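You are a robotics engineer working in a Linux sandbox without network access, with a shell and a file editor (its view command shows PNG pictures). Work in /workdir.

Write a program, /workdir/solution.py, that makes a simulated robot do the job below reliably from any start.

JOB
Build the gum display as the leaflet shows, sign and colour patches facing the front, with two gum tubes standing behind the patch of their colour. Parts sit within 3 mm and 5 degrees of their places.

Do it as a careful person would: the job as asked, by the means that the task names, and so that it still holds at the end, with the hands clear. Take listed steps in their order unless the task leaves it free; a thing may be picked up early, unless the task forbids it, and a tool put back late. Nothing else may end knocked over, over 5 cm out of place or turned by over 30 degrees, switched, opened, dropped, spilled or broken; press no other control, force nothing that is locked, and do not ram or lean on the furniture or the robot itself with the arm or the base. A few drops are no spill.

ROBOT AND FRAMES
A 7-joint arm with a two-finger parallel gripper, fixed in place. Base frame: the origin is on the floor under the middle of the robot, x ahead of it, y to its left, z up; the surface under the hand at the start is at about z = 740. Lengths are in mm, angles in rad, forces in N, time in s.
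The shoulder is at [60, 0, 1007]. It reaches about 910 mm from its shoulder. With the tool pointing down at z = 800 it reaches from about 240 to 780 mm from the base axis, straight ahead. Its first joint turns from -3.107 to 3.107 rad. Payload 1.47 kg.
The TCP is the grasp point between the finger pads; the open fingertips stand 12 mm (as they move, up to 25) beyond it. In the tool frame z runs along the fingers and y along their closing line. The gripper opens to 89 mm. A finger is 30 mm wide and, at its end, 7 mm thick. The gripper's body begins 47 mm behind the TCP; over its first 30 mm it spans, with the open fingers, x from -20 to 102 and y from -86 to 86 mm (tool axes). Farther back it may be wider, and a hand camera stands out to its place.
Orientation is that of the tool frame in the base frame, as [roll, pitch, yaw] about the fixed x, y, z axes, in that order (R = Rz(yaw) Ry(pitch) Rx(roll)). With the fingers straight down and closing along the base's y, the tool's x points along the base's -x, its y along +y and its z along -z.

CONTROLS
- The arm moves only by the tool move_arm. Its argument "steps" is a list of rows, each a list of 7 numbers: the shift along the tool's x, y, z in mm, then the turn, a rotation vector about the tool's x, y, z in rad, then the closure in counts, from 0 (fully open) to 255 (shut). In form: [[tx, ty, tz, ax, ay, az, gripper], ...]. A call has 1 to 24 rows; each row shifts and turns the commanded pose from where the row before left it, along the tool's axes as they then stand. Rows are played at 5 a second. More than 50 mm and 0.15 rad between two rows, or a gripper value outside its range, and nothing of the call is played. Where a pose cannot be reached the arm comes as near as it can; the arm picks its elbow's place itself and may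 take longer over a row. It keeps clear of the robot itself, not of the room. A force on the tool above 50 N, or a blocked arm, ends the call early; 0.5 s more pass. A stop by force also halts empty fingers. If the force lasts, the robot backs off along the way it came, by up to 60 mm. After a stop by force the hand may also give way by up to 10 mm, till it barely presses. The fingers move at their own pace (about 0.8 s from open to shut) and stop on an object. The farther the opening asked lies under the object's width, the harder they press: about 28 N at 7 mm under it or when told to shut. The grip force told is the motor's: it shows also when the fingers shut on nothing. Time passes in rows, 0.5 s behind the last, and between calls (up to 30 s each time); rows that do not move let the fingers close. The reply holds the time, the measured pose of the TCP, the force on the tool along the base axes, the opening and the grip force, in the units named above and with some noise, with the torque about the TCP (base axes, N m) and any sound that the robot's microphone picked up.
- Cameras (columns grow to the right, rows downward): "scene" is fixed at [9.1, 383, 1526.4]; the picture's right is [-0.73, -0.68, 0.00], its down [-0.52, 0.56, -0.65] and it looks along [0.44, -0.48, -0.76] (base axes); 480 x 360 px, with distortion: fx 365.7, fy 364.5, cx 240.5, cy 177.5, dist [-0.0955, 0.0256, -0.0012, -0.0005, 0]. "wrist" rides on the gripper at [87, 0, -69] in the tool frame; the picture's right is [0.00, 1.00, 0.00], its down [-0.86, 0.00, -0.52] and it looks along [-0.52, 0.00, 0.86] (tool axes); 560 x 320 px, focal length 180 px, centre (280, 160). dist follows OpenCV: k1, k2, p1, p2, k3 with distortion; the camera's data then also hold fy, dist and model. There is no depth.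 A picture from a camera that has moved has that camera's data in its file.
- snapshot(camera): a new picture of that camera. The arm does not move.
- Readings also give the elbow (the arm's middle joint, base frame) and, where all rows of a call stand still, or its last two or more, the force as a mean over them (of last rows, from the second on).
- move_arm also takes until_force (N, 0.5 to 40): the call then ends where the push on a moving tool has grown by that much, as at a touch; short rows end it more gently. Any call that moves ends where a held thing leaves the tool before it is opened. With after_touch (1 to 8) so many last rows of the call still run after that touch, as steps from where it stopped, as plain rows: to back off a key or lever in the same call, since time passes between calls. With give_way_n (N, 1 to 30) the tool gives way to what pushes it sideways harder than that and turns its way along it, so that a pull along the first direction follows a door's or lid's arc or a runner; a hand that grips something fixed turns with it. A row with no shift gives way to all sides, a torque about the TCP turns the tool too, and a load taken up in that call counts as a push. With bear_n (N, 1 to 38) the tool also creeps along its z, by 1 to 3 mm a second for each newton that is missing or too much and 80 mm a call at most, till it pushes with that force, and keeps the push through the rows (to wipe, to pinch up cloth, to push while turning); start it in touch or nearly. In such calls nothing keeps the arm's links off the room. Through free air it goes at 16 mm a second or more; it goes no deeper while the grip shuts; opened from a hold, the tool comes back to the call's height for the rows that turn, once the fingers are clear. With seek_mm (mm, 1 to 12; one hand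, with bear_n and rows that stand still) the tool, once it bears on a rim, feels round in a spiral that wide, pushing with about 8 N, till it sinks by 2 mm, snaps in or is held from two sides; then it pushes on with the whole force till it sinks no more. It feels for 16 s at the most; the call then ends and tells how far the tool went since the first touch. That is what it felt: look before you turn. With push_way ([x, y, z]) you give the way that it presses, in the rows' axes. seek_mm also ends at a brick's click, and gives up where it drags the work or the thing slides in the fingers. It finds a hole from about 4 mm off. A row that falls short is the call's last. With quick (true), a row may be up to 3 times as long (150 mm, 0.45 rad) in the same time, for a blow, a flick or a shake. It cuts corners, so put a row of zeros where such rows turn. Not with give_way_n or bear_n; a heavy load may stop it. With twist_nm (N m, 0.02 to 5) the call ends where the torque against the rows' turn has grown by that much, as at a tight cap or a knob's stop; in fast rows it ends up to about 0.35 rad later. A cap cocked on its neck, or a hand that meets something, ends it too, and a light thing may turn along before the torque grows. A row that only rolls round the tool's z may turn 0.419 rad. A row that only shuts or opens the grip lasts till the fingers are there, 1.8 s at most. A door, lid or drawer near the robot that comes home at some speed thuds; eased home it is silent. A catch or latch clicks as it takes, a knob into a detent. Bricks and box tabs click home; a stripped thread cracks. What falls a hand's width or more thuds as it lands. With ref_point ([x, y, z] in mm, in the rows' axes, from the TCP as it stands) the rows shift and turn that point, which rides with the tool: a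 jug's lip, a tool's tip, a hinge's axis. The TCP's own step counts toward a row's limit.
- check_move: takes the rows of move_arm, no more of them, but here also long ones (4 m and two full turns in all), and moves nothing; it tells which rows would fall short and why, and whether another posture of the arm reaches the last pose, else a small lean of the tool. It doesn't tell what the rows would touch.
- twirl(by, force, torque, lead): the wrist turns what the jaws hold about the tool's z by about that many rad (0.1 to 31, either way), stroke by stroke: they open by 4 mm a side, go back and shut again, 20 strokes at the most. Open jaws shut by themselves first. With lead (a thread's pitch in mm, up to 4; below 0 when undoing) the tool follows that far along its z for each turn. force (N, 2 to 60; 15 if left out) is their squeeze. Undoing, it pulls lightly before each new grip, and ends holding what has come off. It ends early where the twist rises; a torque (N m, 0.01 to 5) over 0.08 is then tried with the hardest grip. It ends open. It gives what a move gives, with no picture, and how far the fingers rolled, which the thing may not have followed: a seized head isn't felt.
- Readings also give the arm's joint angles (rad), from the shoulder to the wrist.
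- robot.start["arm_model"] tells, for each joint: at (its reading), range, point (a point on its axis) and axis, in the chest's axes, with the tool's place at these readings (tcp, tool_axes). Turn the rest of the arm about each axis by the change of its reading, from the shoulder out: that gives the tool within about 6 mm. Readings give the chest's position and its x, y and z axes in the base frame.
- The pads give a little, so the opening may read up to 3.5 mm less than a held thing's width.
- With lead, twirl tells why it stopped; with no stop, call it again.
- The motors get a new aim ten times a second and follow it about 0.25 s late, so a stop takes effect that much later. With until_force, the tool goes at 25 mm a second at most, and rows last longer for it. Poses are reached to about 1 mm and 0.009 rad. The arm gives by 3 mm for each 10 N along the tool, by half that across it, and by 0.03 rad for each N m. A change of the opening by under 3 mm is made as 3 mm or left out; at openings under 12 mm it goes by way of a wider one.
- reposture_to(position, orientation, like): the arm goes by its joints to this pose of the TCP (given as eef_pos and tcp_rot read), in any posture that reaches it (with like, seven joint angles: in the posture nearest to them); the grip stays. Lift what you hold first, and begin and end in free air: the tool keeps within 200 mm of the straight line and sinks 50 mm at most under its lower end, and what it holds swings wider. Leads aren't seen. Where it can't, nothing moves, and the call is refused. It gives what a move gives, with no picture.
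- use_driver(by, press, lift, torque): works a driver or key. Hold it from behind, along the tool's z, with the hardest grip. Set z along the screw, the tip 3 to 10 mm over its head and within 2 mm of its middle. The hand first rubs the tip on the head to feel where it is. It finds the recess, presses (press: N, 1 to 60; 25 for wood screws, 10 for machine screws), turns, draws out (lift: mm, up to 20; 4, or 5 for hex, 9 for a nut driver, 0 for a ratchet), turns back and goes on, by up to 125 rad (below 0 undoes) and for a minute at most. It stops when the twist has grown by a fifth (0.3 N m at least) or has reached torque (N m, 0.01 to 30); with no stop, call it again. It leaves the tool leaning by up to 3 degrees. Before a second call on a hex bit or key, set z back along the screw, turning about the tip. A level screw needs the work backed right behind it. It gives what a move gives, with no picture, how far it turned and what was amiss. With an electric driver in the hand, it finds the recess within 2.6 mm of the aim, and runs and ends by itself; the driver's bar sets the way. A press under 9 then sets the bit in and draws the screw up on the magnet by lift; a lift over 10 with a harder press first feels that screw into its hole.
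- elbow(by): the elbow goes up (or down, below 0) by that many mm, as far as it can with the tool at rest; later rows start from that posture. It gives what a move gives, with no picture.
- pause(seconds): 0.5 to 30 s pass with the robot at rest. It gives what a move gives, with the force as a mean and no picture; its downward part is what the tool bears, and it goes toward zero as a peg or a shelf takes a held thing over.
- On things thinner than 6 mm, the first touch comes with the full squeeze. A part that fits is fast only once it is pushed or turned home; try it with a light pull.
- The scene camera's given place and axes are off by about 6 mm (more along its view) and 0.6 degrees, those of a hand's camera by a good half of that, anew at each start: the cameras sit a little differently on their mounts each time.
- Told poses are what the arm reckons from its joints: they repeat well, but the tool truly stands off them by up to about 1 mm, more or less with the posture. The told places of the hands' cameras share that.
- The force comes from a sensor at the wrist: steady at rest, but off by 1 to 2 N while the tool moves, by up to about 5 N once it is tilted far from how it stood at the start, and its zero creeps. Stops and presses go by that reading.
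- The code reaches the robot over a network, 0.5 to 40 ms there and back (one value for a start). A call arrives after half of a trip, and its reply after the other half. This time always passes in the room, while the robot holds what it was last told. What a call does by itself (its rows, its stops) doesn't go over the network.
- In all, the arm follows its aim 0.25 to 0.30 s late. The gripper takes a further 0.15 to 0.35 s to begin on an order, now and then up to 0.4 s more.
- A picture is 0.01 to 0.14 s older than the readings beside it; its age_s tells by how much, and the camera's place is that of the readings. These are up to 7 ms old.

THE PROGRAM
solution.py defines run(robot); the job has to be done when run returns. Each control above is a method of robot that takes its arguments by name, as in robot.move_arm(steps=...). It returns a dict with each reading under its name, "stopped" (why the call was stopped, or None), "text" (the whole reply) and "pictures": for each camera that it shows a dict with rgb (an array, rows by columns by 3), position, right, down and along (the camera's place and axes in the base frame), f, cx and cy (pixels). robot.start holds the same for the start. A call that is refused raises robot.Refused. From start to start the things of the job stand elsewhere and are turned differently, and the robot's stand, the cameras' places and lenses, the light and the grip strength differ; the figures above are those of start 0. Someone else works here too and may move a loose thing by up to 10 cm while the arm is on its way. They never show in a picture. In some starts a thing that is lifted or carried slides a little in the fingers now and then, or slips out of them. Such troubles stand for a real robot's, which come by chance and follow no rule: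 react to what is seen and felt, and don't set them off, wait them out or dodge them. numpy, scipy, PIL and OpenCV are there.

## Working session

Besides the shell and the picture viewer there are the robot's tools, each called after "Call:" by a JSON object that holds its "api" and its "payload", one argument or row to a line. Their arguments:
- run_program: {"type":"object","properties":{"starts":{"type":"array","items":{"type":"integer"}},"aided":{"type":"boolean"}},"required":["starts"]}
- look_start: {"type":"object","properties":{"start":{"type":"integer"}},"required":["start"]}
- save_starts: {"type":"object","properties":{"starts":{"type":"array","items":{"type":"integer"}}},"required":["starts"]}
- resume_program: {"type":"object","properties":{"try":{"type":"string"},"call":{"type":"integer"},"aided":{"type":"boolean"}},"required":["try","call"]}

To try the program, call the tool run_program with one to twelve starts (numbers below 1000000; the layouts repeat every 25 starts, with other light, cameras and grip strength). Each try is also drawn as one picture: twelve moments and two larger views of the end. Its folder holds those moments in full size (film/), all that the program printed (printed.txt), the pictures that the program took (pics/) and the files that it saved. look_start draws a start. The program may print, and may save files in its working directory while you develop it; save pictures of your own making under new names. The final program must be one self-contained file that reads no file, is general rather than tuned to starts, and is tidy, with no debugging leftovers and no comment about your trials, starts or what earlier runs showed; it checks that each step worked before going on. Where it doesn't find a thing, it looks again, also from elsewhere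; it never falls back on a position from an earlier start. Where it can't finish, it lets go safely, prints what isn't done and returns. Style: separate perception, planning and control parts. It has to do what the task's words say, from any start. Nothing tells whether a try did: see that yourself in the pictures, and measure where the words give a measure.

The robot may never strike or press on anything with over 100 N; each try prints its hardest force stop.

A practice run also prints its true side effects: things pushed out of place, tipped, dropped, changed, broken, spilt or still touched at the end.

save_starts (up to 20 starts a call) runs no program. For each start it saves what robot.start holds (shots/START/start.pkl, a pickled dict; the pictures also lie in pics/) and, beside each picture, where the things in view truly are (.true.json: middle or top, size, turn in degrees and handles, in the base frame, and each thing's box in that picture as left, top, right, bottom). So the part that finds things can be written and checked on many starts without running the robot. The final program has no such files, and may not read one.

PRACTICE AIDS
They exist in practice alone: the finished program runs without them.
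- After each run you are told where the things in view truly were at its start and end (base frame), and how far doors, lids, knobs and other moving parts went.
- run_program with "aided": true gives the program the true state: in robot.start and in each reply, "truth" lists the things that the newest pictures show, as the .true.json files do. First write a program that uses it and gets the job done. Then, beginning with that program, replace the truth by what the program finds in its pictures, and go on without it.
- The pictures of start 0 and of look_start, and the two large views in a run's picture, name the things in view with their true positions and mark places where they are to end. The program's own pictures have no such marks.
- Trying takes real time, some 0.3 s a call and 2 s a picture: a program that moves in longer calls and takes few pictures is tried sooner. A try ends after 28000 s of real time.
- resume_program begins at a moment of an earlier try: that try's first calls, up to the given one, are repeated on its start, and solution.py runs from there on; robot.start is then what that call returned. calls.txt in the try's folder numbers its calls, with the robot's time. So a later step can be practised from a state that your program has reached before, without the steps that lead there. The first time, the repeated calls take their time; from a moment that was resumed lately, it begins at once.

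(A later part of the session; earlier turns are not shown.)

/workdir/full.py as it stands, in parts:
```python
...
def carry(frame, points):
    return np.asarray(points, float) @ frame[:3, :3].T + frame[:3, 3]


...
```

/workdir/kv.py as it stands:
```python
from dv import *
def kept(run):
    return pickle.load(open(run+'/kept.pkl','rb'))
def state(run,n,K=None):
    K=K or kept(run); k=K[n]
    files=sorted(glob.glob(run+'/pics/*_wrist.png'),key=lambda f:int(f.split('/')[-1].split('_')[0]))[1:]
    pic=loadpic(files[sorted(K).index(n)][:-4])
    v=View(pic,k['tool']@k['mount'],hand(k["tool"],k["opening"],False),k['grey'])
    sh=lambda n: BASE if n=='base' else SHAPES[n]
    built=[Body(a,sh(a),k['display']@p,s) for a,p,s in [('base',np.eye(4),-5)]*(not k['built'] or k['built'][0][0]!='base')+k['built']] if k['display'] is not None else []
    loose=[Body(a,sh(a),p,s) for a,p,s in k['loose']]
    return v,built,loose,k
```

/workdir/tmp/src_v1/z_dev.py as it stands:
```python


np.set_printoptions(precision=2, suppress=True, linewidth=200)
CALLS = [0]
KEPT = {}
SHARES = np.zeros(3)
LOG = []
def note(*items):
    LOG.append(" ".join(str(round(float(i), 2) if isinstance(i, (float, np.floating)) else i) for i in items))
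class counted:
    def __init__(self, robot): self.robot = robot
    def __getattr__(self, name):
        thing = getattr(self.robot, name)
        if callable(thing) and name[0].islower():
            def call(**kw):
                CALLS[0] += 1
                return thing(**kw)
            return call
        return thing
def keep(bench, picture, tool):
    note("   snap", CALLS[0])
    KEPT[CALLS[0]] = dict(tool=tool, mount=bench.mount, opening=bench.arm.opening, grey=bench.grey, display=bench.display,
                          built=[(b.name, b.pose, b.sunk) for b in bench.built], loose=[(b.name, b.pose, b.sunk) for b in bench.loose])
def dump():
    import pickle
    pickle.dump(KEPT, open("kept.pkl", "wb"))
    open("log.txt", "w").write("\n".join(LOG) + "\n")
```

```bash
cd /workdir && grep -nE "=====|found|grasp [0-9]|stopped|SETBACK|gap|closed|gone|SHORT|TEXT|DROPPED|held|PRESS|SEEK" runs/035_start0/log.txt | sed -n '21,90p' | cut -c1-220
```

```text
108:===== sign post [ 76. -75. -14.] call 63
109:grasp 65 [  0.     0.   119.99] width 16.0 from [ 0.  0. -1.] to [-0.  0. -1.] [ 0. -0.  1.] [15. 15.]
114:   closed 15.9 27.8 [0.4, -0.1, 0.0]
116:   held [-1.05 -0.49 -0.03  0.01 -4.66  0.25] 0.72 52
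118:DROPPED at [355.8 -31.6 879.3] from [539.72 146.38 751.79]
151:found sign post [-120.19   18.32  -13.99   11.22  -90.32    5.41] [308.99 -38.76 754.66]
153:grasp 99 [22.79  0.   61.39] width 16.0 from [-0.25  0.02 -0.97] to [-0.25 -0.05 -0.97] [-0.98 -0.19  0.  ] 
160:   closed 15.9 27.8 [0.1, -0.3, 1.4]
162:   held [-1.44 -1.03 -0.01  0.27 -0.01  6.91] 0.36 51
163:   stopped: 108 stopped in row 5: touch [340.8 -45.1 801.2] [0.3, -0.1, 0.1] 15.9
165:   stopped: 111 stopped in row 3: touch [341.2 -44.7 800.4] [0.7, -0.1, 0.4] 15.9
166:   stopped: 112 stopped in row 3: touch [341.2 -44.8 799. ] [0.1, 0.0, -0.1] 15.9
167:   gap 21.73 [0.1, 0.0, -0.1] [ -4.72   0.58 -21.23  -3.25   2.27  -4.4 ]
170:SETBACK things had to be moved before it could be taken the right way
202:found sign post [ -67.45   15.39    8.61    7.38 -100.08    9.99] [362.87 -41.95 766.46]
204:grasp 136 [ 0.    0.   70.36] width 34.6 from [ 0.  0. -1.] to [-0.  0. -1.] [ 0. -0.  1.] 
216:   closed 34.8 28.2 [0.1, -0.2, 0.5]
218:   held [ 0.39  0.21 -0.01  2.13 -0.03 -0.01] 0.65 39
221:   stopped: 153 stopped in row 5: touch [ 336.  -184.8  818.1] [-0.2, 0.0, 0.6] 34.8
222:   gap 0.46 [-0.2, 0.0, 0.6] [-0.38  0.23 -0.46 -1.87  4.65  0.71]
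224:SETBACK things had to be moved before it could be taken the right way
256:found teal gum tube [-160.16 -141.26  -21.95   -0.02   -0.     45.03] [ 335.71 -185.93  785.78]
258:grasp 176 [ 0.    0.   70.36] width 34.6 from [ 0. -0. -1.] to [-0.  0. -1.] [ 0. -0.  1.] 
270:   closed 34.8 27.9 [0.0, -0.2, 0.5]
272:   held [ 0.01  0.36 -0.01  2.26  0.58  0.06] 0.44 33
275:   stopped: 191 stopped in row 6: touch [ 370.7 -184.2  818.3] [-0.2, -0.3, 0.3] 34.8
276:   gap 0.11 [-0.2, -0.3, 0.3] [-0.51  0.37 -0.11 -2.67  1.48 -1.55]
278:SETBACK things had to be moved before it could be taken the right way
310:found teal gum tube [-126.3  -140.94  -21.92   -0.02   -0.01   -0.14] [ 369.56 -185.53  785.8 ]
312:grasp 213 [ 8.72  0.   70.56] width 34.59 from [-0.23  0.12 -0.97] to [-0.18 -0.18 -0.97] [ 0. -0.  1.] 
324:   closed 34.8 27.8 [-0.1, -0.8, 0.4]
326:   held [ 1.08  0.21  0.01  3.29  1.39 -0.02] 0.88 57
329:   stopped: 229 stopped in row 6: touch [ 343.5 -178.5  819. ] [0.0, -0.5, 0.2] 34.8
330:   gap 0.09 [0.0, -0.5, 0.2] [-0.05  1.01 -0.09  2.77 -0.47 -0.31]
332:SETBACK things had to be moved before it could be taken the right way
364:found teal gum tube [-158.55 -140.82  -21.95   -0.02   -0.     44.98] [ 337.31 -185.48  785.78]
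366:grasp 252 [ 0.    0.   70.36] width 34.6 from [ 0.  0. -1.] to [-0.  0. -1.] [ 0. -0.  1.] 
378:   closed 34.8 27.7 [0.3, -0.3, 0.6]
380:   held [ 0.79 -0.03  0.    0.46  0.21 -0.  ] 0.71 43
384:   stopped: 271 stopped in row 6: touch [ 370.2 -184.5  818.2] [0.0, -0.5, 0.6] 34.8
385:   gap 0.13 [0.0, -0.5, 0.6] [ 0.21 -0.73 -0.13 -0.24 -0.23 -4.9 ]
387:SETBACK things had to be moved before it could be taken the right way
419:found teal gum tube [-125.57 -138.73  -21.93   -0.01   -0.01  -27.84] [ 370.29 -183.32  785.79]
421:grasp 294 [ 8.72  0.   70.56] width 34.59 from [-0.23  0.11 -0.97] to [-0.18 -0.18 -0.97] [ 0. -0.  1.] 
433:   closed 34.8 28.1 [-0.1, -0.6, -0.1]
435:   held [ 1.37  0.1   0.02  2.4   1.73 -0.03] 0.94 58
438:   stopped: 308 stopped in row 6: touch [ 344.  -177.1  818.2] [0.0, -0.6, 0.4] 34.8
439:   gap -0.01 [0.0, -0.6, 0.4] [ 0.74  0.34 -0.19  3.63  0.95 -0.52]
441:SETBACK things had to be moved before it could be taken the right way
471:found teal gum tube [-158.66 -139.71  -21.94   -0.02   -0.     45.  ] [ 337.2  -184.37  785.79]
473:grasp 331 [ 0.    0.   70.36] width 34.6 from [ 0. -0. -1.] to [-0.  0. -1.] [ 0. -0.  1.] 
486:   closed 34.8 28.1 [0.0, -0.2, 0.2]
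488:   held [ 0.62 -0.06  0.    0.14 -0.09 -0.07] 0.69 42
491:   stopped: 346 stopped in row 5: touch [ 371.3 -183.5  818.6] [0.1, -0.1, 0.2] 34.8
492:   gap 0.14 [0.1, -0.1, 0.2] [-0.    0.36 -0.14 -0.73  4.32  2.17]
494:SETBACK things had to be moved before it could be taken the right way
526:found teal gum tube [-124.61 -138.66  -21.88   -0.02    0.01   89.88] [ 371.25 -183.25  785.84]
528:grasp 369 [-8.72  0.   70.56] width 34.59 from [-0.23  0.11 -0.97] to [-0.18 -0.18 -0.97] [ 0. -0.  1.] 
540:   closed 34.8 28.0 [0.4, -0.3, 0.4]
542:   held [ 0.82 -0.17  0.   -0.55  0.39 -0.03] 0.88 58
546:   stopped: 388 stopped in row 6: touch [ 342.7 -178.4  819.3] [-0.3, 0.0, 0.5] 34.8
547:   gap 0.2 [-0.3, 0.0, 0.5] [ 0.1   0.28 -0.24 -0.36 -0.46 -8.04]
549:SETBACK things had to be moved before it could be taken the right way
581:found teal gum tube [-159.04 -139.91  -21.96   -0.02   -0.01   -0.13] [ 336.82 -184.57  785.77]
583:grasp 411 [ 0.    0.   70.36] width 34.6 from [ 0.  0. -1.] to [-0.  0. -1.] [ 0. -0.  1.] 
595:   closed 34.8 28.0 [0.3, -0.1, 0.7]
597:   held [0.74 0.02 0.   2.84 0.36 0.05] 0.71 41
600:   stopped: 426 stopped in row 6: touch [ 370.9 -184.2  818.1] [0.0, -0.5, 0.0] 34.8
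601:   gap -0.08 [0.0, -0.5, 0.0] [ 0.14 -0.16  0.08  3.59 -1.05  2.07]
603:SETBACK things had to be moved before it could be taken the right way
```

View /workdir/runs/035_start0/film.png

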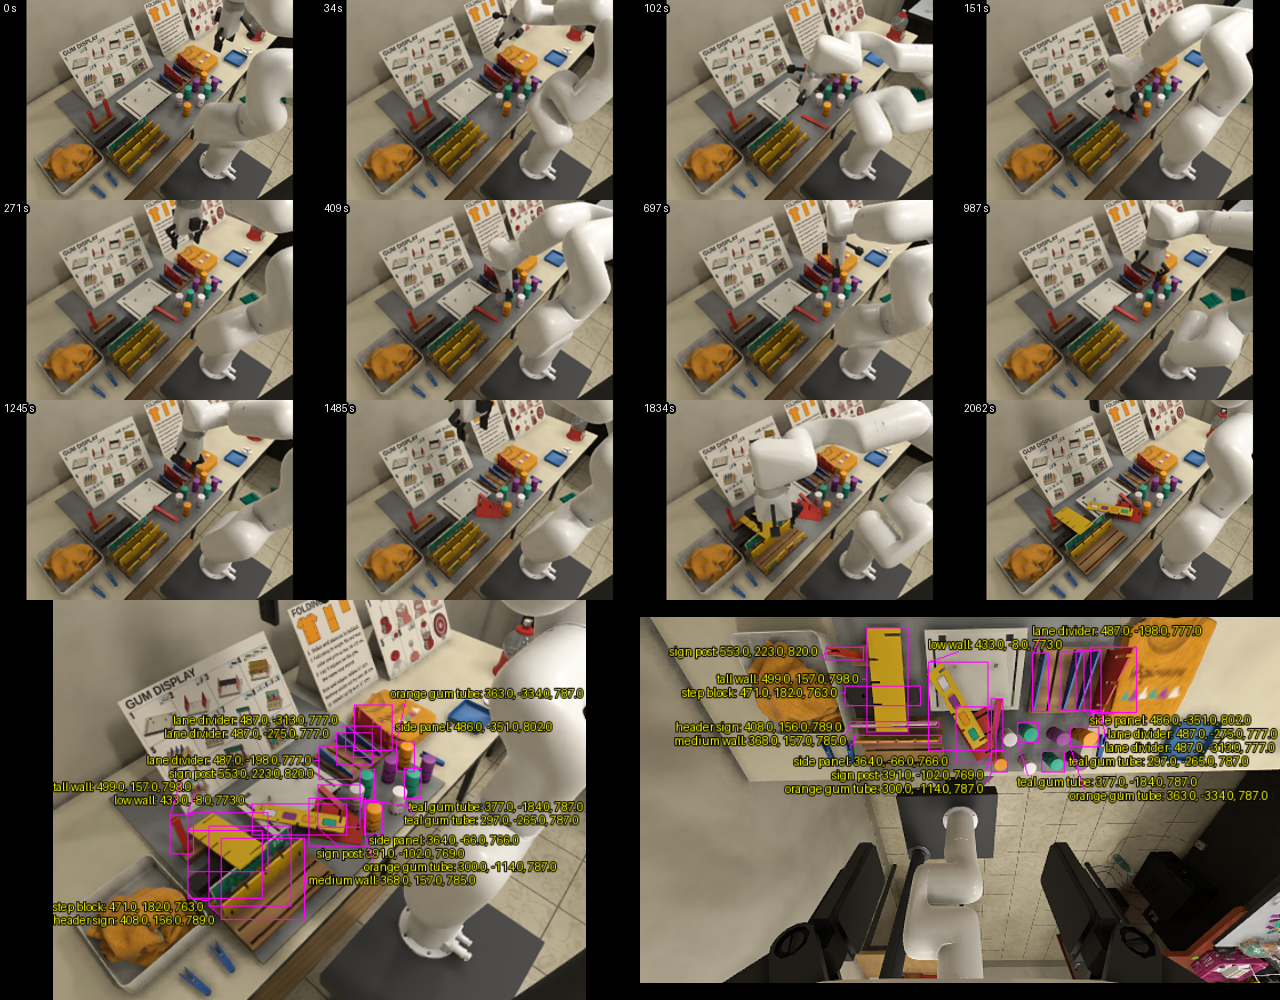

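```bash
cd /workdir && for r in runs/0*; do [ -f $r/printed.txt ] || continue; grep -q "TEST" $r/printed.txt && continue; f=$r/log.txt; [ -f $f ] || f=$r/printed.txt; n=$(grep -c "=====" $f); d=$(grep -cE "DROPPED" $f); [ $n -gt 5 ] && echo -n "${r#runs/}:$n "; done; echo; for r in runs/0*; do [ -f $r/printed.txt ] || continue; grep -q "TEST" $r/printed.txt && continue; f=$r/log.txt; [ -f $f ] || f=$r/printed.txt; awk -v r=$r '/=====/{s=$2" "$3} /DROPPED/{print r,s,$0; w=1} w&&/^found/{print "     ",$0; w=0}' $f; done | cut -c1-200; grep -l -i "slipped" runs/*/printed.txt | tr '\n' ' '
```

```text
015_start0:20 017_start2:20 017_start3:8 017_start5:20 022_start3:20 023_start1:20 023_start19:20 024_start10:20 024_start16:9 024_start23:20 024_start4:20 024_start9:20 025_start6:16 028_start16:29 028_start23:29 028_start3:18 028_start4:29 030_start18:29 030_start19:29 030_start3:29 030_start7:29 
runs/023_start19 purple gum DROPPED at [ 649.7   70.4 1054.1] from [653.62  66.11 749.98]
      found purple gum tube [-137.35 -220.75  -21.86    0.03   -0.    -44.95]
runs/024_start16 lane divider DROPPED at [ 501.5 -420.   917.5] from [ 480.53 -411.3   752.33]
runs/024_start23 lane divider DROPPED at [620.5 236.3 936.1] from [604.04 218.17 752.99]
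      found lane divider [  -3.4  -227.89  -17.99   -0.      0.      1.28]
runs/024_start23 lane divider DROPPED at [525.6 350.4 929.4] from [632.72 192.68 753.04]
      found lane divider [  -7.8  -173.1   -18.     -0.01    0.01    0.73]
runs/024_start23 sign post DROPPED at [ 350.   555.3 1048.3] from [349.46 555.33 753.09]
      found sign post [ 44.75 190.85 -17.79  -0.01  -0.01   4.86]
runs/024_start23 sign post DROPPED at [ 334.2  583.2 1019. ] from [293.04 611.83 752.9 ]
      found sign post [ 43.97 270.46 -17.94  -0.03   0.03   2.98]
runs/024_start23 purple gum DROPPED at [507.3  40.  959.7] from [512.48  39.96 749.2 ]
      found purple gum tube [-206.19 -287.94  -22.      0.     -0.02  -45.33]
runs/024_start4 step block DROPPED at [296.1 487.3 906.3] from [302.51 471.78 749.16]
      found step block [-47.4  214.51 -21.88   0.03   0.01  -3.03]
runs/028_start16 sign post DROPPED at [ 572.9  -70.  1020.1] from [540.09 124.06 752.59]
      found sign post [ 68.95 121.7  -22.     0.     0.    -0.98] [565.87 -23.81 816.28]
runs/028_start3 low wall DROPPED at [316.   63.9 934.4] from [280.19 106.95 751.67]
      found low wall [-215.7   200.44  -17.94   -0.     -0.     -0.03] [280.26 107.75 774.69]
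runs/028_start3 orange gum DROPPED at [ 354.5 -381.3  869.9] from [ 357.54 -384.36  747.79]
      found orange gum tube [-146.1  -280.04   -4.68 -105.72   35.86  105.72] [ 316.65 -350.65  764.96]
runs/028_start4 white gum DROPPED at [445.8  99.5 956.2] from [450.73 100.44 748.96]
      found white gum tube [-205.98 -153.34  -21.96   -0.     -0.    -32.07] [448.29 100.08 786.85]
runs/030_start18 lane divider DROPPED at [646.7 211.9 929.1] from [632.14 191.75 753.08]
      found lane divider [ -14.39 -265.8   -17.99    0.     -0.      0.22] [630.71 190.45 776.92]
runs/030_start18 sign post DROPPED at [ 349.3  554.9 1045.4] from [349.15 554.71 752.9 ]
      found sign post [ 46.87 187.56 -22.61  -1.7   -1.7   -2.19] [350.82 554.42 815.74]
runs/023_start19/printed.txt runs/024_start16/printed.txt runs/024_start23/printed.txt runs/024_start4/printed.txt runs/028_start16/printed.txt runs/028_start3/printed.txt runs/028_start4/printed.txt runs/030_start18/printed.txt 
```

```bash
cd /workdir && export OMP_NUM_THREADS=1 OPENBLAS_NUM_THREADS=1; sed -n '118,152p' runs/035_start0/log.txt | cut -c1-150; cat > t_x.py <<'E'
from kv import *
K=kept('runs/035_start0')
for n in sorted(K):
    if 75<n<135: print(n,[(x['centre'],x['tilt'],x.get('turn_deg',x.get('turn'))) for x in K[n]['truth'] if x['name']=='sign post' and x['centre'][1]<100], K[n]['held'] and carry(K[n]['tool']@K[n]['held'][1],[0,0,67.5]))
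E
python t_x.py
```

```text
DROPPED at [355.8 -31.6 879.3] from [539.72 146.38 751.79]
move error [ 0.17  1.25  0.79 -0.97 -4.    3.65]
   snap 80
   snap 83
   snap 86
   snap 89
    guess [308.51 -39.38 754.04] [-0.98 -0.18 -0.03] 0.88
    guess [308.51 -39.3  754.49] [0.98 0.18 0.03] 0.87
    guess [308.49 -38.96 755.05] [0.98 0.18 0.02] 0.85
    guess [308.48 -39.51 755.86] [0.98 0.18 0.  ] 0.85
    guess [308.41 -39.41 754.68] [-0.99 -0.17  0.01] 0.84
    guess [308.49 -39.14 755.45] [-0.98 -0.19  0.01] 0.84
    guess [308.84 -39.07 755.72] [-0.98 -0.19 -0.04] 0.82
    guess [307.88 -39.33 758.27] [-0.98 -0.18 -0.05] 0.75
    guess [306.61 -40.97 767.75] [-0.96 -0.16 -0.24] 0.69
    guess [323.87 -36.29 755.31] [-0.98 -0.19 -0.02] 0.68
    fallen [369.43 -30.12 813.94] [-0.23 -0.07  0.97] 0.09 9 97
    fallen [308.97 -38.82 754.42] [-0.98 -0.18 -0.02] 0.94 195 202
    fallen [309.19 -38.69 754.96] [0.98 0.19 0.01] 0.94 204 210
    fallen [310.03 -38.69 755.15] [0.98 0.18 0.02] 0.7 125 168
    fallen [309.23 -39.19 753.68] [0.98 0.19 0.01] 0.89 162 170
    fallen [308.99 -38.76 754.66] [-0.98 -0.19 -0.02] 0.94 201 206
    fallen [308.1  -39.79 752.95] [-0.98 -0.18  0.02] 0.71 104 145
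    fallen [308.97 -39.58 753.33] [-0.98 -0.18 -0.02] 0.91 129 131
    fallen [309.49 -40.14 756.72] [-0.98 -0.18  0.  ] 0.75 174 231
    fallen [308.93 -39.3  753.52] [-0.98 -0.18 -0.02] 0.9 155 158
    fallen [325.63 -35.73 754.61] [-0.98 -0.18 -0.  ] 0.52 178 206
    fallen [ 467.12 -221.91  817.73] [-0.04  0.07  1.  ] 0.25 56 225
    fallen [ 472.08 -207.53  826.31] [0.   0.03 1.  ] 0.16 50 286
    fallen [ 472.8  -200.13  837.11] [-0.05 -0.01  1.  ] 0.16 51 276
    fallen [292.16 -94.55 859.12] [-0.03 -0.01  1.  ] 0.05 6 127
    rise -0.92
    tilt 3.76 201 129
found sign post [-120.19   18.32  -13.99   11.22  -90.32    5.41] [308.99 -38.76 754.66]
unwound [0.009, -0.396, 0.005, 2.107, 0.003, 1.436, 0.0] None
80 [([308.0, -40.0, 755.0], 90, None)] None
83 [([308.0, -40.0, 755.0], 90, None)] None
86 [([308.0, -40.0, 755.0], 90, None)] None
89 [([308.0, -40.0, 755.0], 90, None)] None
101 [([308.0, -40.0, 755.0], 90, None)] None
105 [([337.0, -35.0, 755.0], 90, None)] None
110 [([364.0, -41.0, 778.0], 89, None)] [336.3  -45.42 777.8 ]
113 [([364.0, -41.0, 776.0], 91, None)] [336.58 -45.15 775.5 ]
120 [([363.0, -42.0, 766.0], 100, None)] None
123 [([363.0, -42.0, 766.0], 100, None)] None
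126 [([363.0, -42.0, 766.0], 100, None)] None
129 [([363.0, -42.0, 766.0], 100, None)] None
```

```bash
cd /workdir && grep -n -B14 -A3 "DROPPED" runs/028_start16/log.txt | cut -c1-260; grep -n -B6 -A2 "DROPPED" runs/028_start3/log.txt runs/028_start4/log.txt runs/030_start18/log.txt | cut -c1-260
```

```text
381-   opened 24.0 23.7 [-0.35  0.37 -0.07  1.8   0.03  0.97 -0.42]
382-   snap 362
383-   display [-0.03 -0.24  0.  ] -2.52 0.7 327
384-   placed [-0.    0.1   0.06  1.76 -0.33  0.52] 0.8 41 [0.73 0.96 0.88]
385-===== sign post [ 76.  75. -14.] call 362
386-grasp 364 [  0.     0.   129.99] width 16.0 from [ 0. -0. -1.] to [ 0.  0. -1.] [0. 0. 1.] [ 7.08 15.  ]
387-   snap 366
388-   see sign post [-0.16 -0.29 -0.    0.22 -0.1  -1.3 ] 0.87 40 44 [0.91 0.85 0.89]
389-   at grasp [ 0.36  0.37 -0.42 -0.38 -4.51  4.79]
390-   closed 16.0 20.4 [0.1, 0.3, 0.3]
391-   snap 370
392-   held [ 0.35 -0.04 -0.    0.05 -0.1   0.01] 0.62 32
393-SOUND 372  | elbow: [151.9, -13.1, 1290.1] | joints allow a turn about the tool's z of: [3.142, -2.967] | chest position: [0.1, -0.0, 1007.2] | chest axes: [[1.0, 0.0, 0.0001], [0.0, 1.0, 0.0], [-0.0001, 0.0, 1.0]] | heard: thud | stopped in row 12: the he
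394-   stopped: 372 stopped in row 12: the held thing left the tool [ 572.9  -70.  1020.1] [-0.3, -0.1, 0.4] 0.0
395:DROPPED at [ 572.9  -70.  1020.1] from [540.09 124.06 752.59]
396-   snap 376
397-   snap 379
398-   snap 382
runs/028_start3/log.txt-344-   at grasp [ 0.76 -0.23  0.79 -0.68 -0.2  -5.1 ]
runs/028_start3/log.txt-345-   closed 5.1 19.9 [-0.3, -0.1, 0.4]
runs/028_start3/log.txt-346-   snap 295
runs/028_start3/log.txt-347-   held [ 0.21  0.1   0.    0.12 -0.   -4.98] 0.74 111
runs/028_start3/log.txt-348-SOUND 297 6] | elbow: [-103.9, 47.0, 1251.0] | joints allow a turn about the tool's z of: [1.745, -6.109] | chest position: [0.1, 0.0, 1007.2] | chest axes: [[1.0, 0.0, 0.0001], [0.0, 1.0, 0.0], [-0.0001, 0.0, 1.0]] | heard: thud | 
runs/028_start3/log.txt-349-   stopped: 297 stopped in row 8: the held thing left the tool [316.   63.9 934.4] [0.1, -0.3, 0.3] 0.0
runs/028_start3/log.txt:350:DROPPED at [316.   63.9 934.4] from [280.19 106.95 751.67]
runs/028_start3/log.txt-351-move error [ 1.38 -1.11 -0.2   0.77  3.99  8.33]
runs/028_start3/log.txt-352-   snap 302
--
runs/028_start3/log.txt-681-   see white gum tube [ 1.03  0.64 -0.    0.01 -0.01  0.  ] 0.62 8 10 [0.75 0.5  0.75]
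runs/028_start3/log.txt-682-   at grasp [ 0.86 -0.67 -0.47 -0.5  -2.67 -3.11]
runs/028_start3/log.txt-683-   closed 34.8 20.8 [-0.3, -0.4, 0.9]
runs/028_start3/log.txt-684-   snap 670
runs/028_start3/log.txt-685-   held [-0.49  0.28 -0.02  1.66  1.14 -0.03] 0.81 39
runs/028_start3/log.txt-686-   stopped: 672 stopped in row 1: the held thing left the tool [ 354.5 -381.3  869.9] [0.1, -0.1, 0.7] 0.0
runs/028_start3/log.txt:687:DROPPED at [ 354.5 -381.3  869.9] from [ 357.54 -384.36  747.79]
runs/028_start3/log.txt-688-move error [ 0.05 -0.    0.51 -2.55 -4.99  9.28]
runs/028_start3/log.txt-689-   snap 677
--
runs/028_start4/log.txt-615-   see white gum tube [-0.23 -0.21 -0.01  0.12 -0.24 -0.  ] 0.81 39 45 [0.78 0.88 0.85]
runs/028_start4/log.txt-616-   at grasp [ 0.17 -0.54 -0.23 -1.47  0.76 -2.44]
runs/028_start4/log.txt-617-   closed 34.7 26.9 [0.2, 0.3, 0.7]
runs/028_start4/log.txt-618-   snap 693
runs/028_start4/log.txt-619-   held [-0.5   0.07 -0.   -1.56 -1.19  0.05] 0.68 36
runs/028_start4/log.txt-620-   stopped: 695 stopped in row 4: the held thing left the tool [445.8  99.5 956.2] [0.3, 0.1, 0.3] 0.0
runs/028_start4/log.txt:621:DROPPED at [445.8  99.5 956.2] from [450.73 100.44 748.96]
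runs/028_start4/log.txt-622-   snap 699
runs/028_start4/log.txt-623-move error [-0.17  0.54  1.2   6.24 -6.01  2.44]
--
runs/030_start18/log.txt-307-   see purple gum tube [0. 0. 0. 0. 0. 0.] 0.0 0 0 [0.5  0.5  0.92]
runs/030_start18/log.txt-308-   at grasp [ 0.97 -0.    0.2  -1.93  2.1   0.13]
runs/030_start18/log.txt-309-   closed 4.8 26.5 [-0.9, 0.7, -1.1]
runs/030_start18/log.txt-310-   snap 287
runs/030_start18/log.txt-311-   held [-0.11  0.2   0.   -0.47 -0.02  2.81] 0.89 35
runs/030_start18/log.txt-312-   stopped: 289 stopped in row 6: the held thing left the tool [646.7 211.9 929.1] [-0.7, 0.6, -0.9] 0.0
runs/030_start18/log.txt:313:DROPPED at [646.7 211.9 929.1] from [632.14 191.75 753.08]
runs/030_start18/log.txt-314-   snap 293
runs/030_start18/log.txt-315-   snap 296
--
runs/030_start18/log.txt-370-   see sign post [-0.16 -1.19  0.    0.59  0.06  9.18] 0.64 40 50 [0.5  0.5  0.79]
runs/030_start18/log.txt-371-   at grasp [ 0.34 -0.16  0.29 -1.48  1.2  -2.57]
runs/030_start18/log.txt-372-   closed 15.9 27.9 [-0.2, 0.9, -1.0]
runs/030_start18/log.txt-373-   snap 336
runs/030_start18/log.txt-374-   held [ 0.25  0.05 -0.    0.3   4.99 -0.03] 0.6 30
runs/030_start18/log.txt-375-   stopped: 338 stopped in row 6: the held thing left the tool [ 349.3  554.9 1045.4] [-0.2, 0.8, -0.7] 0.0
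runs/030_start18/log.txt:376:DROPPED at [ 349.3  554.9 1045.4] from [349.15 554.71 752.9 ]
runs/030_start18/log.txt-377-   snap 342
runs/030_start18/log.txt-378-   snap 345
```

```bash
cd /workdir && awk '/===== side panel/{p=1} p' runs/035_start6/log.txt | grep -E "=====|found|^grasp|stopped|SETBACK|gap|closed|gone|SHORT|TEXT|DROPPED|held|PRESS|SEEK|SOUND|dipped|entered" | cut -c1-230 | head -70
```

```text
===== side panel [  0. -95. -14.] call 156
grasp 158 [ 5.    0.   73.15] width 5.0 from [-0.  0. -1.] to [ 0. -0. -1.] [-0.  0.  1.] [15. 15.]
   closed 4.8 26.9 [-0.4, 0.5, 0.3]
   held [0.47 0.34 0.01 1.72 0.1  0.66] 0.78 88
DROPPED at [385.1 242.2 834.1] from [613.48 209.64 753.55]
found side panel [-167.12   20.42  -13.19   88.07    6.63   -5.79] [389.81 215.49 759.25]
grasp 188 [  0.     0.   129.92] width 12.0 from [ 0.  0. -1.] to [ 0. -0. -1.] [-0.  0.  1.] 
gone sign post [352.06 216.42 748.94]
found sign post [-200.19   -8.14  -16.05   98.12   44.89  -98.07] [356.15 138.97 754.9 ]
SETBACK things have been moved
grasp 231 [-22.98   0.    90.48] width 16.0 from [-0.05  0.71 -0.71] to [ 0.    0.71 -0.71] [-0.  0.  1.] 
   closed 16.0 28.0 [-0.2, 0.7, 0.3]
   held [-0.    0.34  0.   -0.03  0.   -5.42] 0.73 21
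   stopped: 249 stopped in row 7: touch [470.4 312.2 861.3] [0.3, 0.5, 0.5] 16.0
   gap 0.21 [0.3, 0.5, 0.5] [-0.15 -0.43 -0.14  1.86 -3.76  3.15]
SETBACK things had to be moved before it could be taken the right way
found sign post [-23.73  -0.4   -0.01   0.02  -0.03  43.27] [471.43 336.05 838.39]
grasp 268 [  0.     0.   129.92] width 12.0 from [ 0.  0. -1.] to [ 0. -0. -1.] [-0.  0.  1.] 
   closed 12.2 27.8 [0.0, 0.3, -0.1]
   held [ 0.22  0.48 -0.    2.24  1.08 -2.02] 0.71 45
   stopped: 288 stopped in row 14: touch [387.  519.6 882.9] [0.1, 0.3, 0.6] 12.2
   gap -0.21 [0.1, 0.3, 0.6] [-0.14 -0.47  0.21 -0.46 -0.23 -3.5 ]
SETBACK things had to be moved before it could be taken the right way
found sign post [ 45.58 189.77 -17.9    0.03  -0.02   0.49] [386.77 519.89 820.4 ]
===== tall wall [48.  0.  0.] call 306
grasp 308 [ 0.    0.   68.62] width 5.0 from [ 0. -0. -1.] to [ 0. -0. -1.] [-0.  0.  1.] [15.  10.9]
   closed 5.1 27.2 [0.1, 0.4, 0.3]
   held [ 0.09 -0.03  0.03  2.07  0.02 -3.41] 0.75 119
DROPPED at [481.  309.3 862. ] from [220.54 371.22 753.01]
found tall wall [ -26.49  -19.67    6.36 -108.34  -16.82 -132.11] [501.75 351.56 784.24]
grasp 337 [ 7.96 48.67 38.58] width 73.8 from [-0.38  0.23 -0.89] to [-0.72 -0.48 -0.5 ] [ 0.7  -0.71  0.  ] 
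   closed 73.6 27.7 [0.1, 0.6, 0.2]
   held [-0.24  0.23  0.21 18.89  0.13  0.22] 0.74 188
   stopped: 359 stopped in row 6: touch [225.7 375.2 922.2] [-0.2, -0.8, 0.2] 73.0
   gap 12.23 [-0.2, -0.8, 0.2] [-11.01  -0.54  -5.4    4.22   6.21   5.57]
   SEEK gap 12.03 [0.0, 0.0, 6.8] [-10.97  -0.48  -5.06   6.54   5.25   8.11]
SETBACK things had to be moved before it could be taken the right way
found tall wall [-140.77  201.12  -17.96    0.03   -0.02   -0.01] [246.44 396.77 789.88]
grasp 379 [ 0.    0.   68.62] width 5.0 from [ 0. -0. -1.] to [ 0. -0. -1.] [-0.  0.  1.] [15.    2.41]
   stopped: 380 stopped in row 20: the force on the tool passed its limit at 52 N (the readings are from after the stop) [220.2 395.2 987.6] [0.3, 1.5, -2.1] 31.4
SETBACK the arm was stopped on its way
grasp 383 [ 0.    0.   68.62] width 5.0 from [ 0. -0. -1.] to [ 0. -0. -1.] [-0.  0.  1.] [15.    2.41]
   stopped: 387 stopped in row 9: touch [249.5 398.2 849.7] [3.5, 4.3, -1.1] 31.4
SETBACK the fingers did not close on it
found tall wall [-140.2   202.29  -21.95    0.03   -0.02    0.15] [246.01 397.99 785.89]
grasp 407 [ 0.    0.   68.62] width 5.0 from [ 0.  0. -1.] to [ 0. -0. -1.] [-0.  0.  1.] [15.    2.99]
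   stopped: 408 stopped in row 6: the force on the tool passed its limit at 60 N (the readings are from after the stop) [231.  407.4 952.2] [-0.1, 1.2, -0.6] 19.5
SETBACK the arm was stopped on its way
grasp 411 [ 0.    0.   68.62] width 5.0 from [ 0.  0. -1.] to [ 0. -0. -1.] [-0.  0.  1.] [15.    2.99]
   stopped: 412 stopped in row 5: the force on the tool passed its limit at 56 N (the readings are from after the stop) [248.2 410.5 931.3] [0.4, 1.4, 0.3] 12.8
SETBACK the arm was stopped on its way
grasp 415 [ 0.    0.   68.62] width 5.0 from [ 0.  0. -1.] to [ 0. -0. -1.] [-0.  0.  1.] [15.    2.99]
   stopped: 419 stopped in row 5: touch [247.1 399.9 863. ] [3.2, 3.5, -0.3] 12.8
SETBACK the fingers did not close on it
found tall wall [-164.54  177.54  -28.4     0.03   -0.02    2.91] [246.15 363.28 779.45]
grasp 484 [  0.   103.79  59.34] width 5.0 from [ 0.35 -0.35 -0.87] to [-0.35  0.35 -0.87] [-0.  0.  1.] 
gone medium wall [248.47 396.79 753.  ]
found medium wall [-160.05  177.78  -18.      0.03   -0.02    2.86] [249.18 366.61 784.85]
gone step block [303.43 492.43 749.01]
found step block [-59.73 208.86 -21.94   0.01  -0.01   2.72] [298.54 459.32 762.87]
SETBACK things have been moved
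grasp 526 [ 0.   -0.   68.62] width 5.0 from [ 0. -0. -1.] to [ 0. -0. -1.] [-0.  0.  1.] 
   closed 5.1 26.8 [-0.9, -0.2, -0.4]
   held [ 0.83  0.15  0.   -0.1   0.03  3.7 ] 0.66 47
   gap -6.06 [0.3, 0.7, -0.9] [-0.56  0.32  6.06 -6.92  3.87 -5.07]
SETBACK things had to be moved before it could be taken the right way
found tall wall [-24.85  -0.35  -9.08   0.02  -0.03  44.95] [470.6  335.29 798.82]
grasp 563 [ 0.    0.   68.62] width 5.0 from [-0. -0. -1.] to [ 0. -0. -1.] [-0.  0.  1.] [15. 15.]
gone teal gum tube [499.45 148.08 749.27]
found teal gum tube [-143.78 -178.87  -22.06    0.06   -0.01  -44.75] [511.81 124.76 786.96]
```

View /workdir/runs/035_start6/film.png

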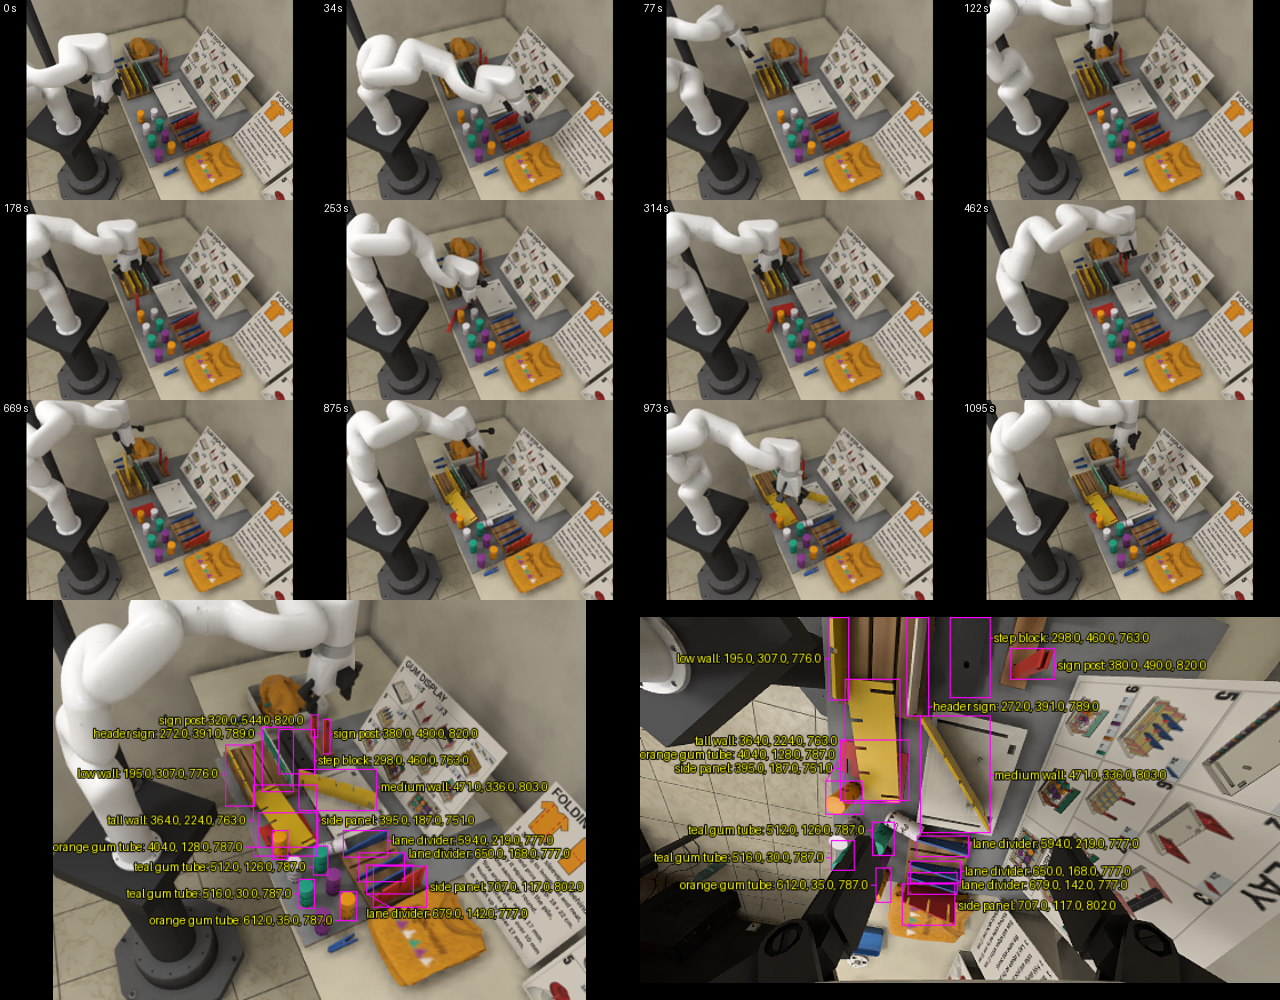

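```bash
cd /workdir && ls && wc -l src/* && cat tests.py && cat build.sh && ls runs | tail -20
```

```text
ab.py
ba1.py
ba2.py
ba3.py
ba4.py
build.sh
devfit.py
devlib.py
dv.py
exp1.py
exp2.py
exp3.py
full.py
head_dev.py
kv.py
montage.py
pairs.py
pics
rs.py
runs
shots
solution.py
src
start0
sub.py
t_a.py
t_base.py
t_bias.py
t_c.py
t_d.py
t_e.py
t_f.py
t_fa.py
t_g.py
t_held.py
t_ov.py
t_p.py
t_pa.py
t_pb.py
t_pl.py
t_plan.py
t_s.py
t_s2.py
t_sl.py
t_sl2.py
t_sl3.py
t_sl4.py
t_sl5.py
t_sl6.py
t_sl7.py
t_sl8.py
t_survey.py
t_tm.py
t_tm2.py
t_tu.py
t_tv.py
t_v.py
t_x.py
t_z.py
tests.py
tmp
   470 src/a_model.py
   276 src/b_edges.py
   325 src/c_find.py
   377 src/d_plan.py
   172 src/e_arm.py
   286 src/f_bench.py
   341 src/g_job.py
    79 src/z_dev.py
  2326 total
TESTS = [("sign post",(-110,20,15),(0,-0.25,0),0.2),("side panel",(-160,10,15),(0.25,0,0),0.1),("tall wall",(-20,-20,45),(0,-0.25,0),0.3)]
#!/bin/bash
# dev build: full.py (with notes) -> solution.py ; "./build.sh final" strips the notes
cd /workdir; cat src/[a-g]_*.py > tmp/body.py
if [ "$1" = final ]; then grep -v '#DEV' tmp/body.py > solution.py; else cat tmp/body.py src/z_dev.py tests.py > full.py; cp full.py solution.py; fi
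025_start6
026_start0
026_start6
027_start0
027_start6
028_start16
028_start23
028_start3
028_start4
029_start23
030_start18
030_start19
030_start3
030_start7
031_start19
032_start19
033_start3
034_start3
035_start0
035_start6
```

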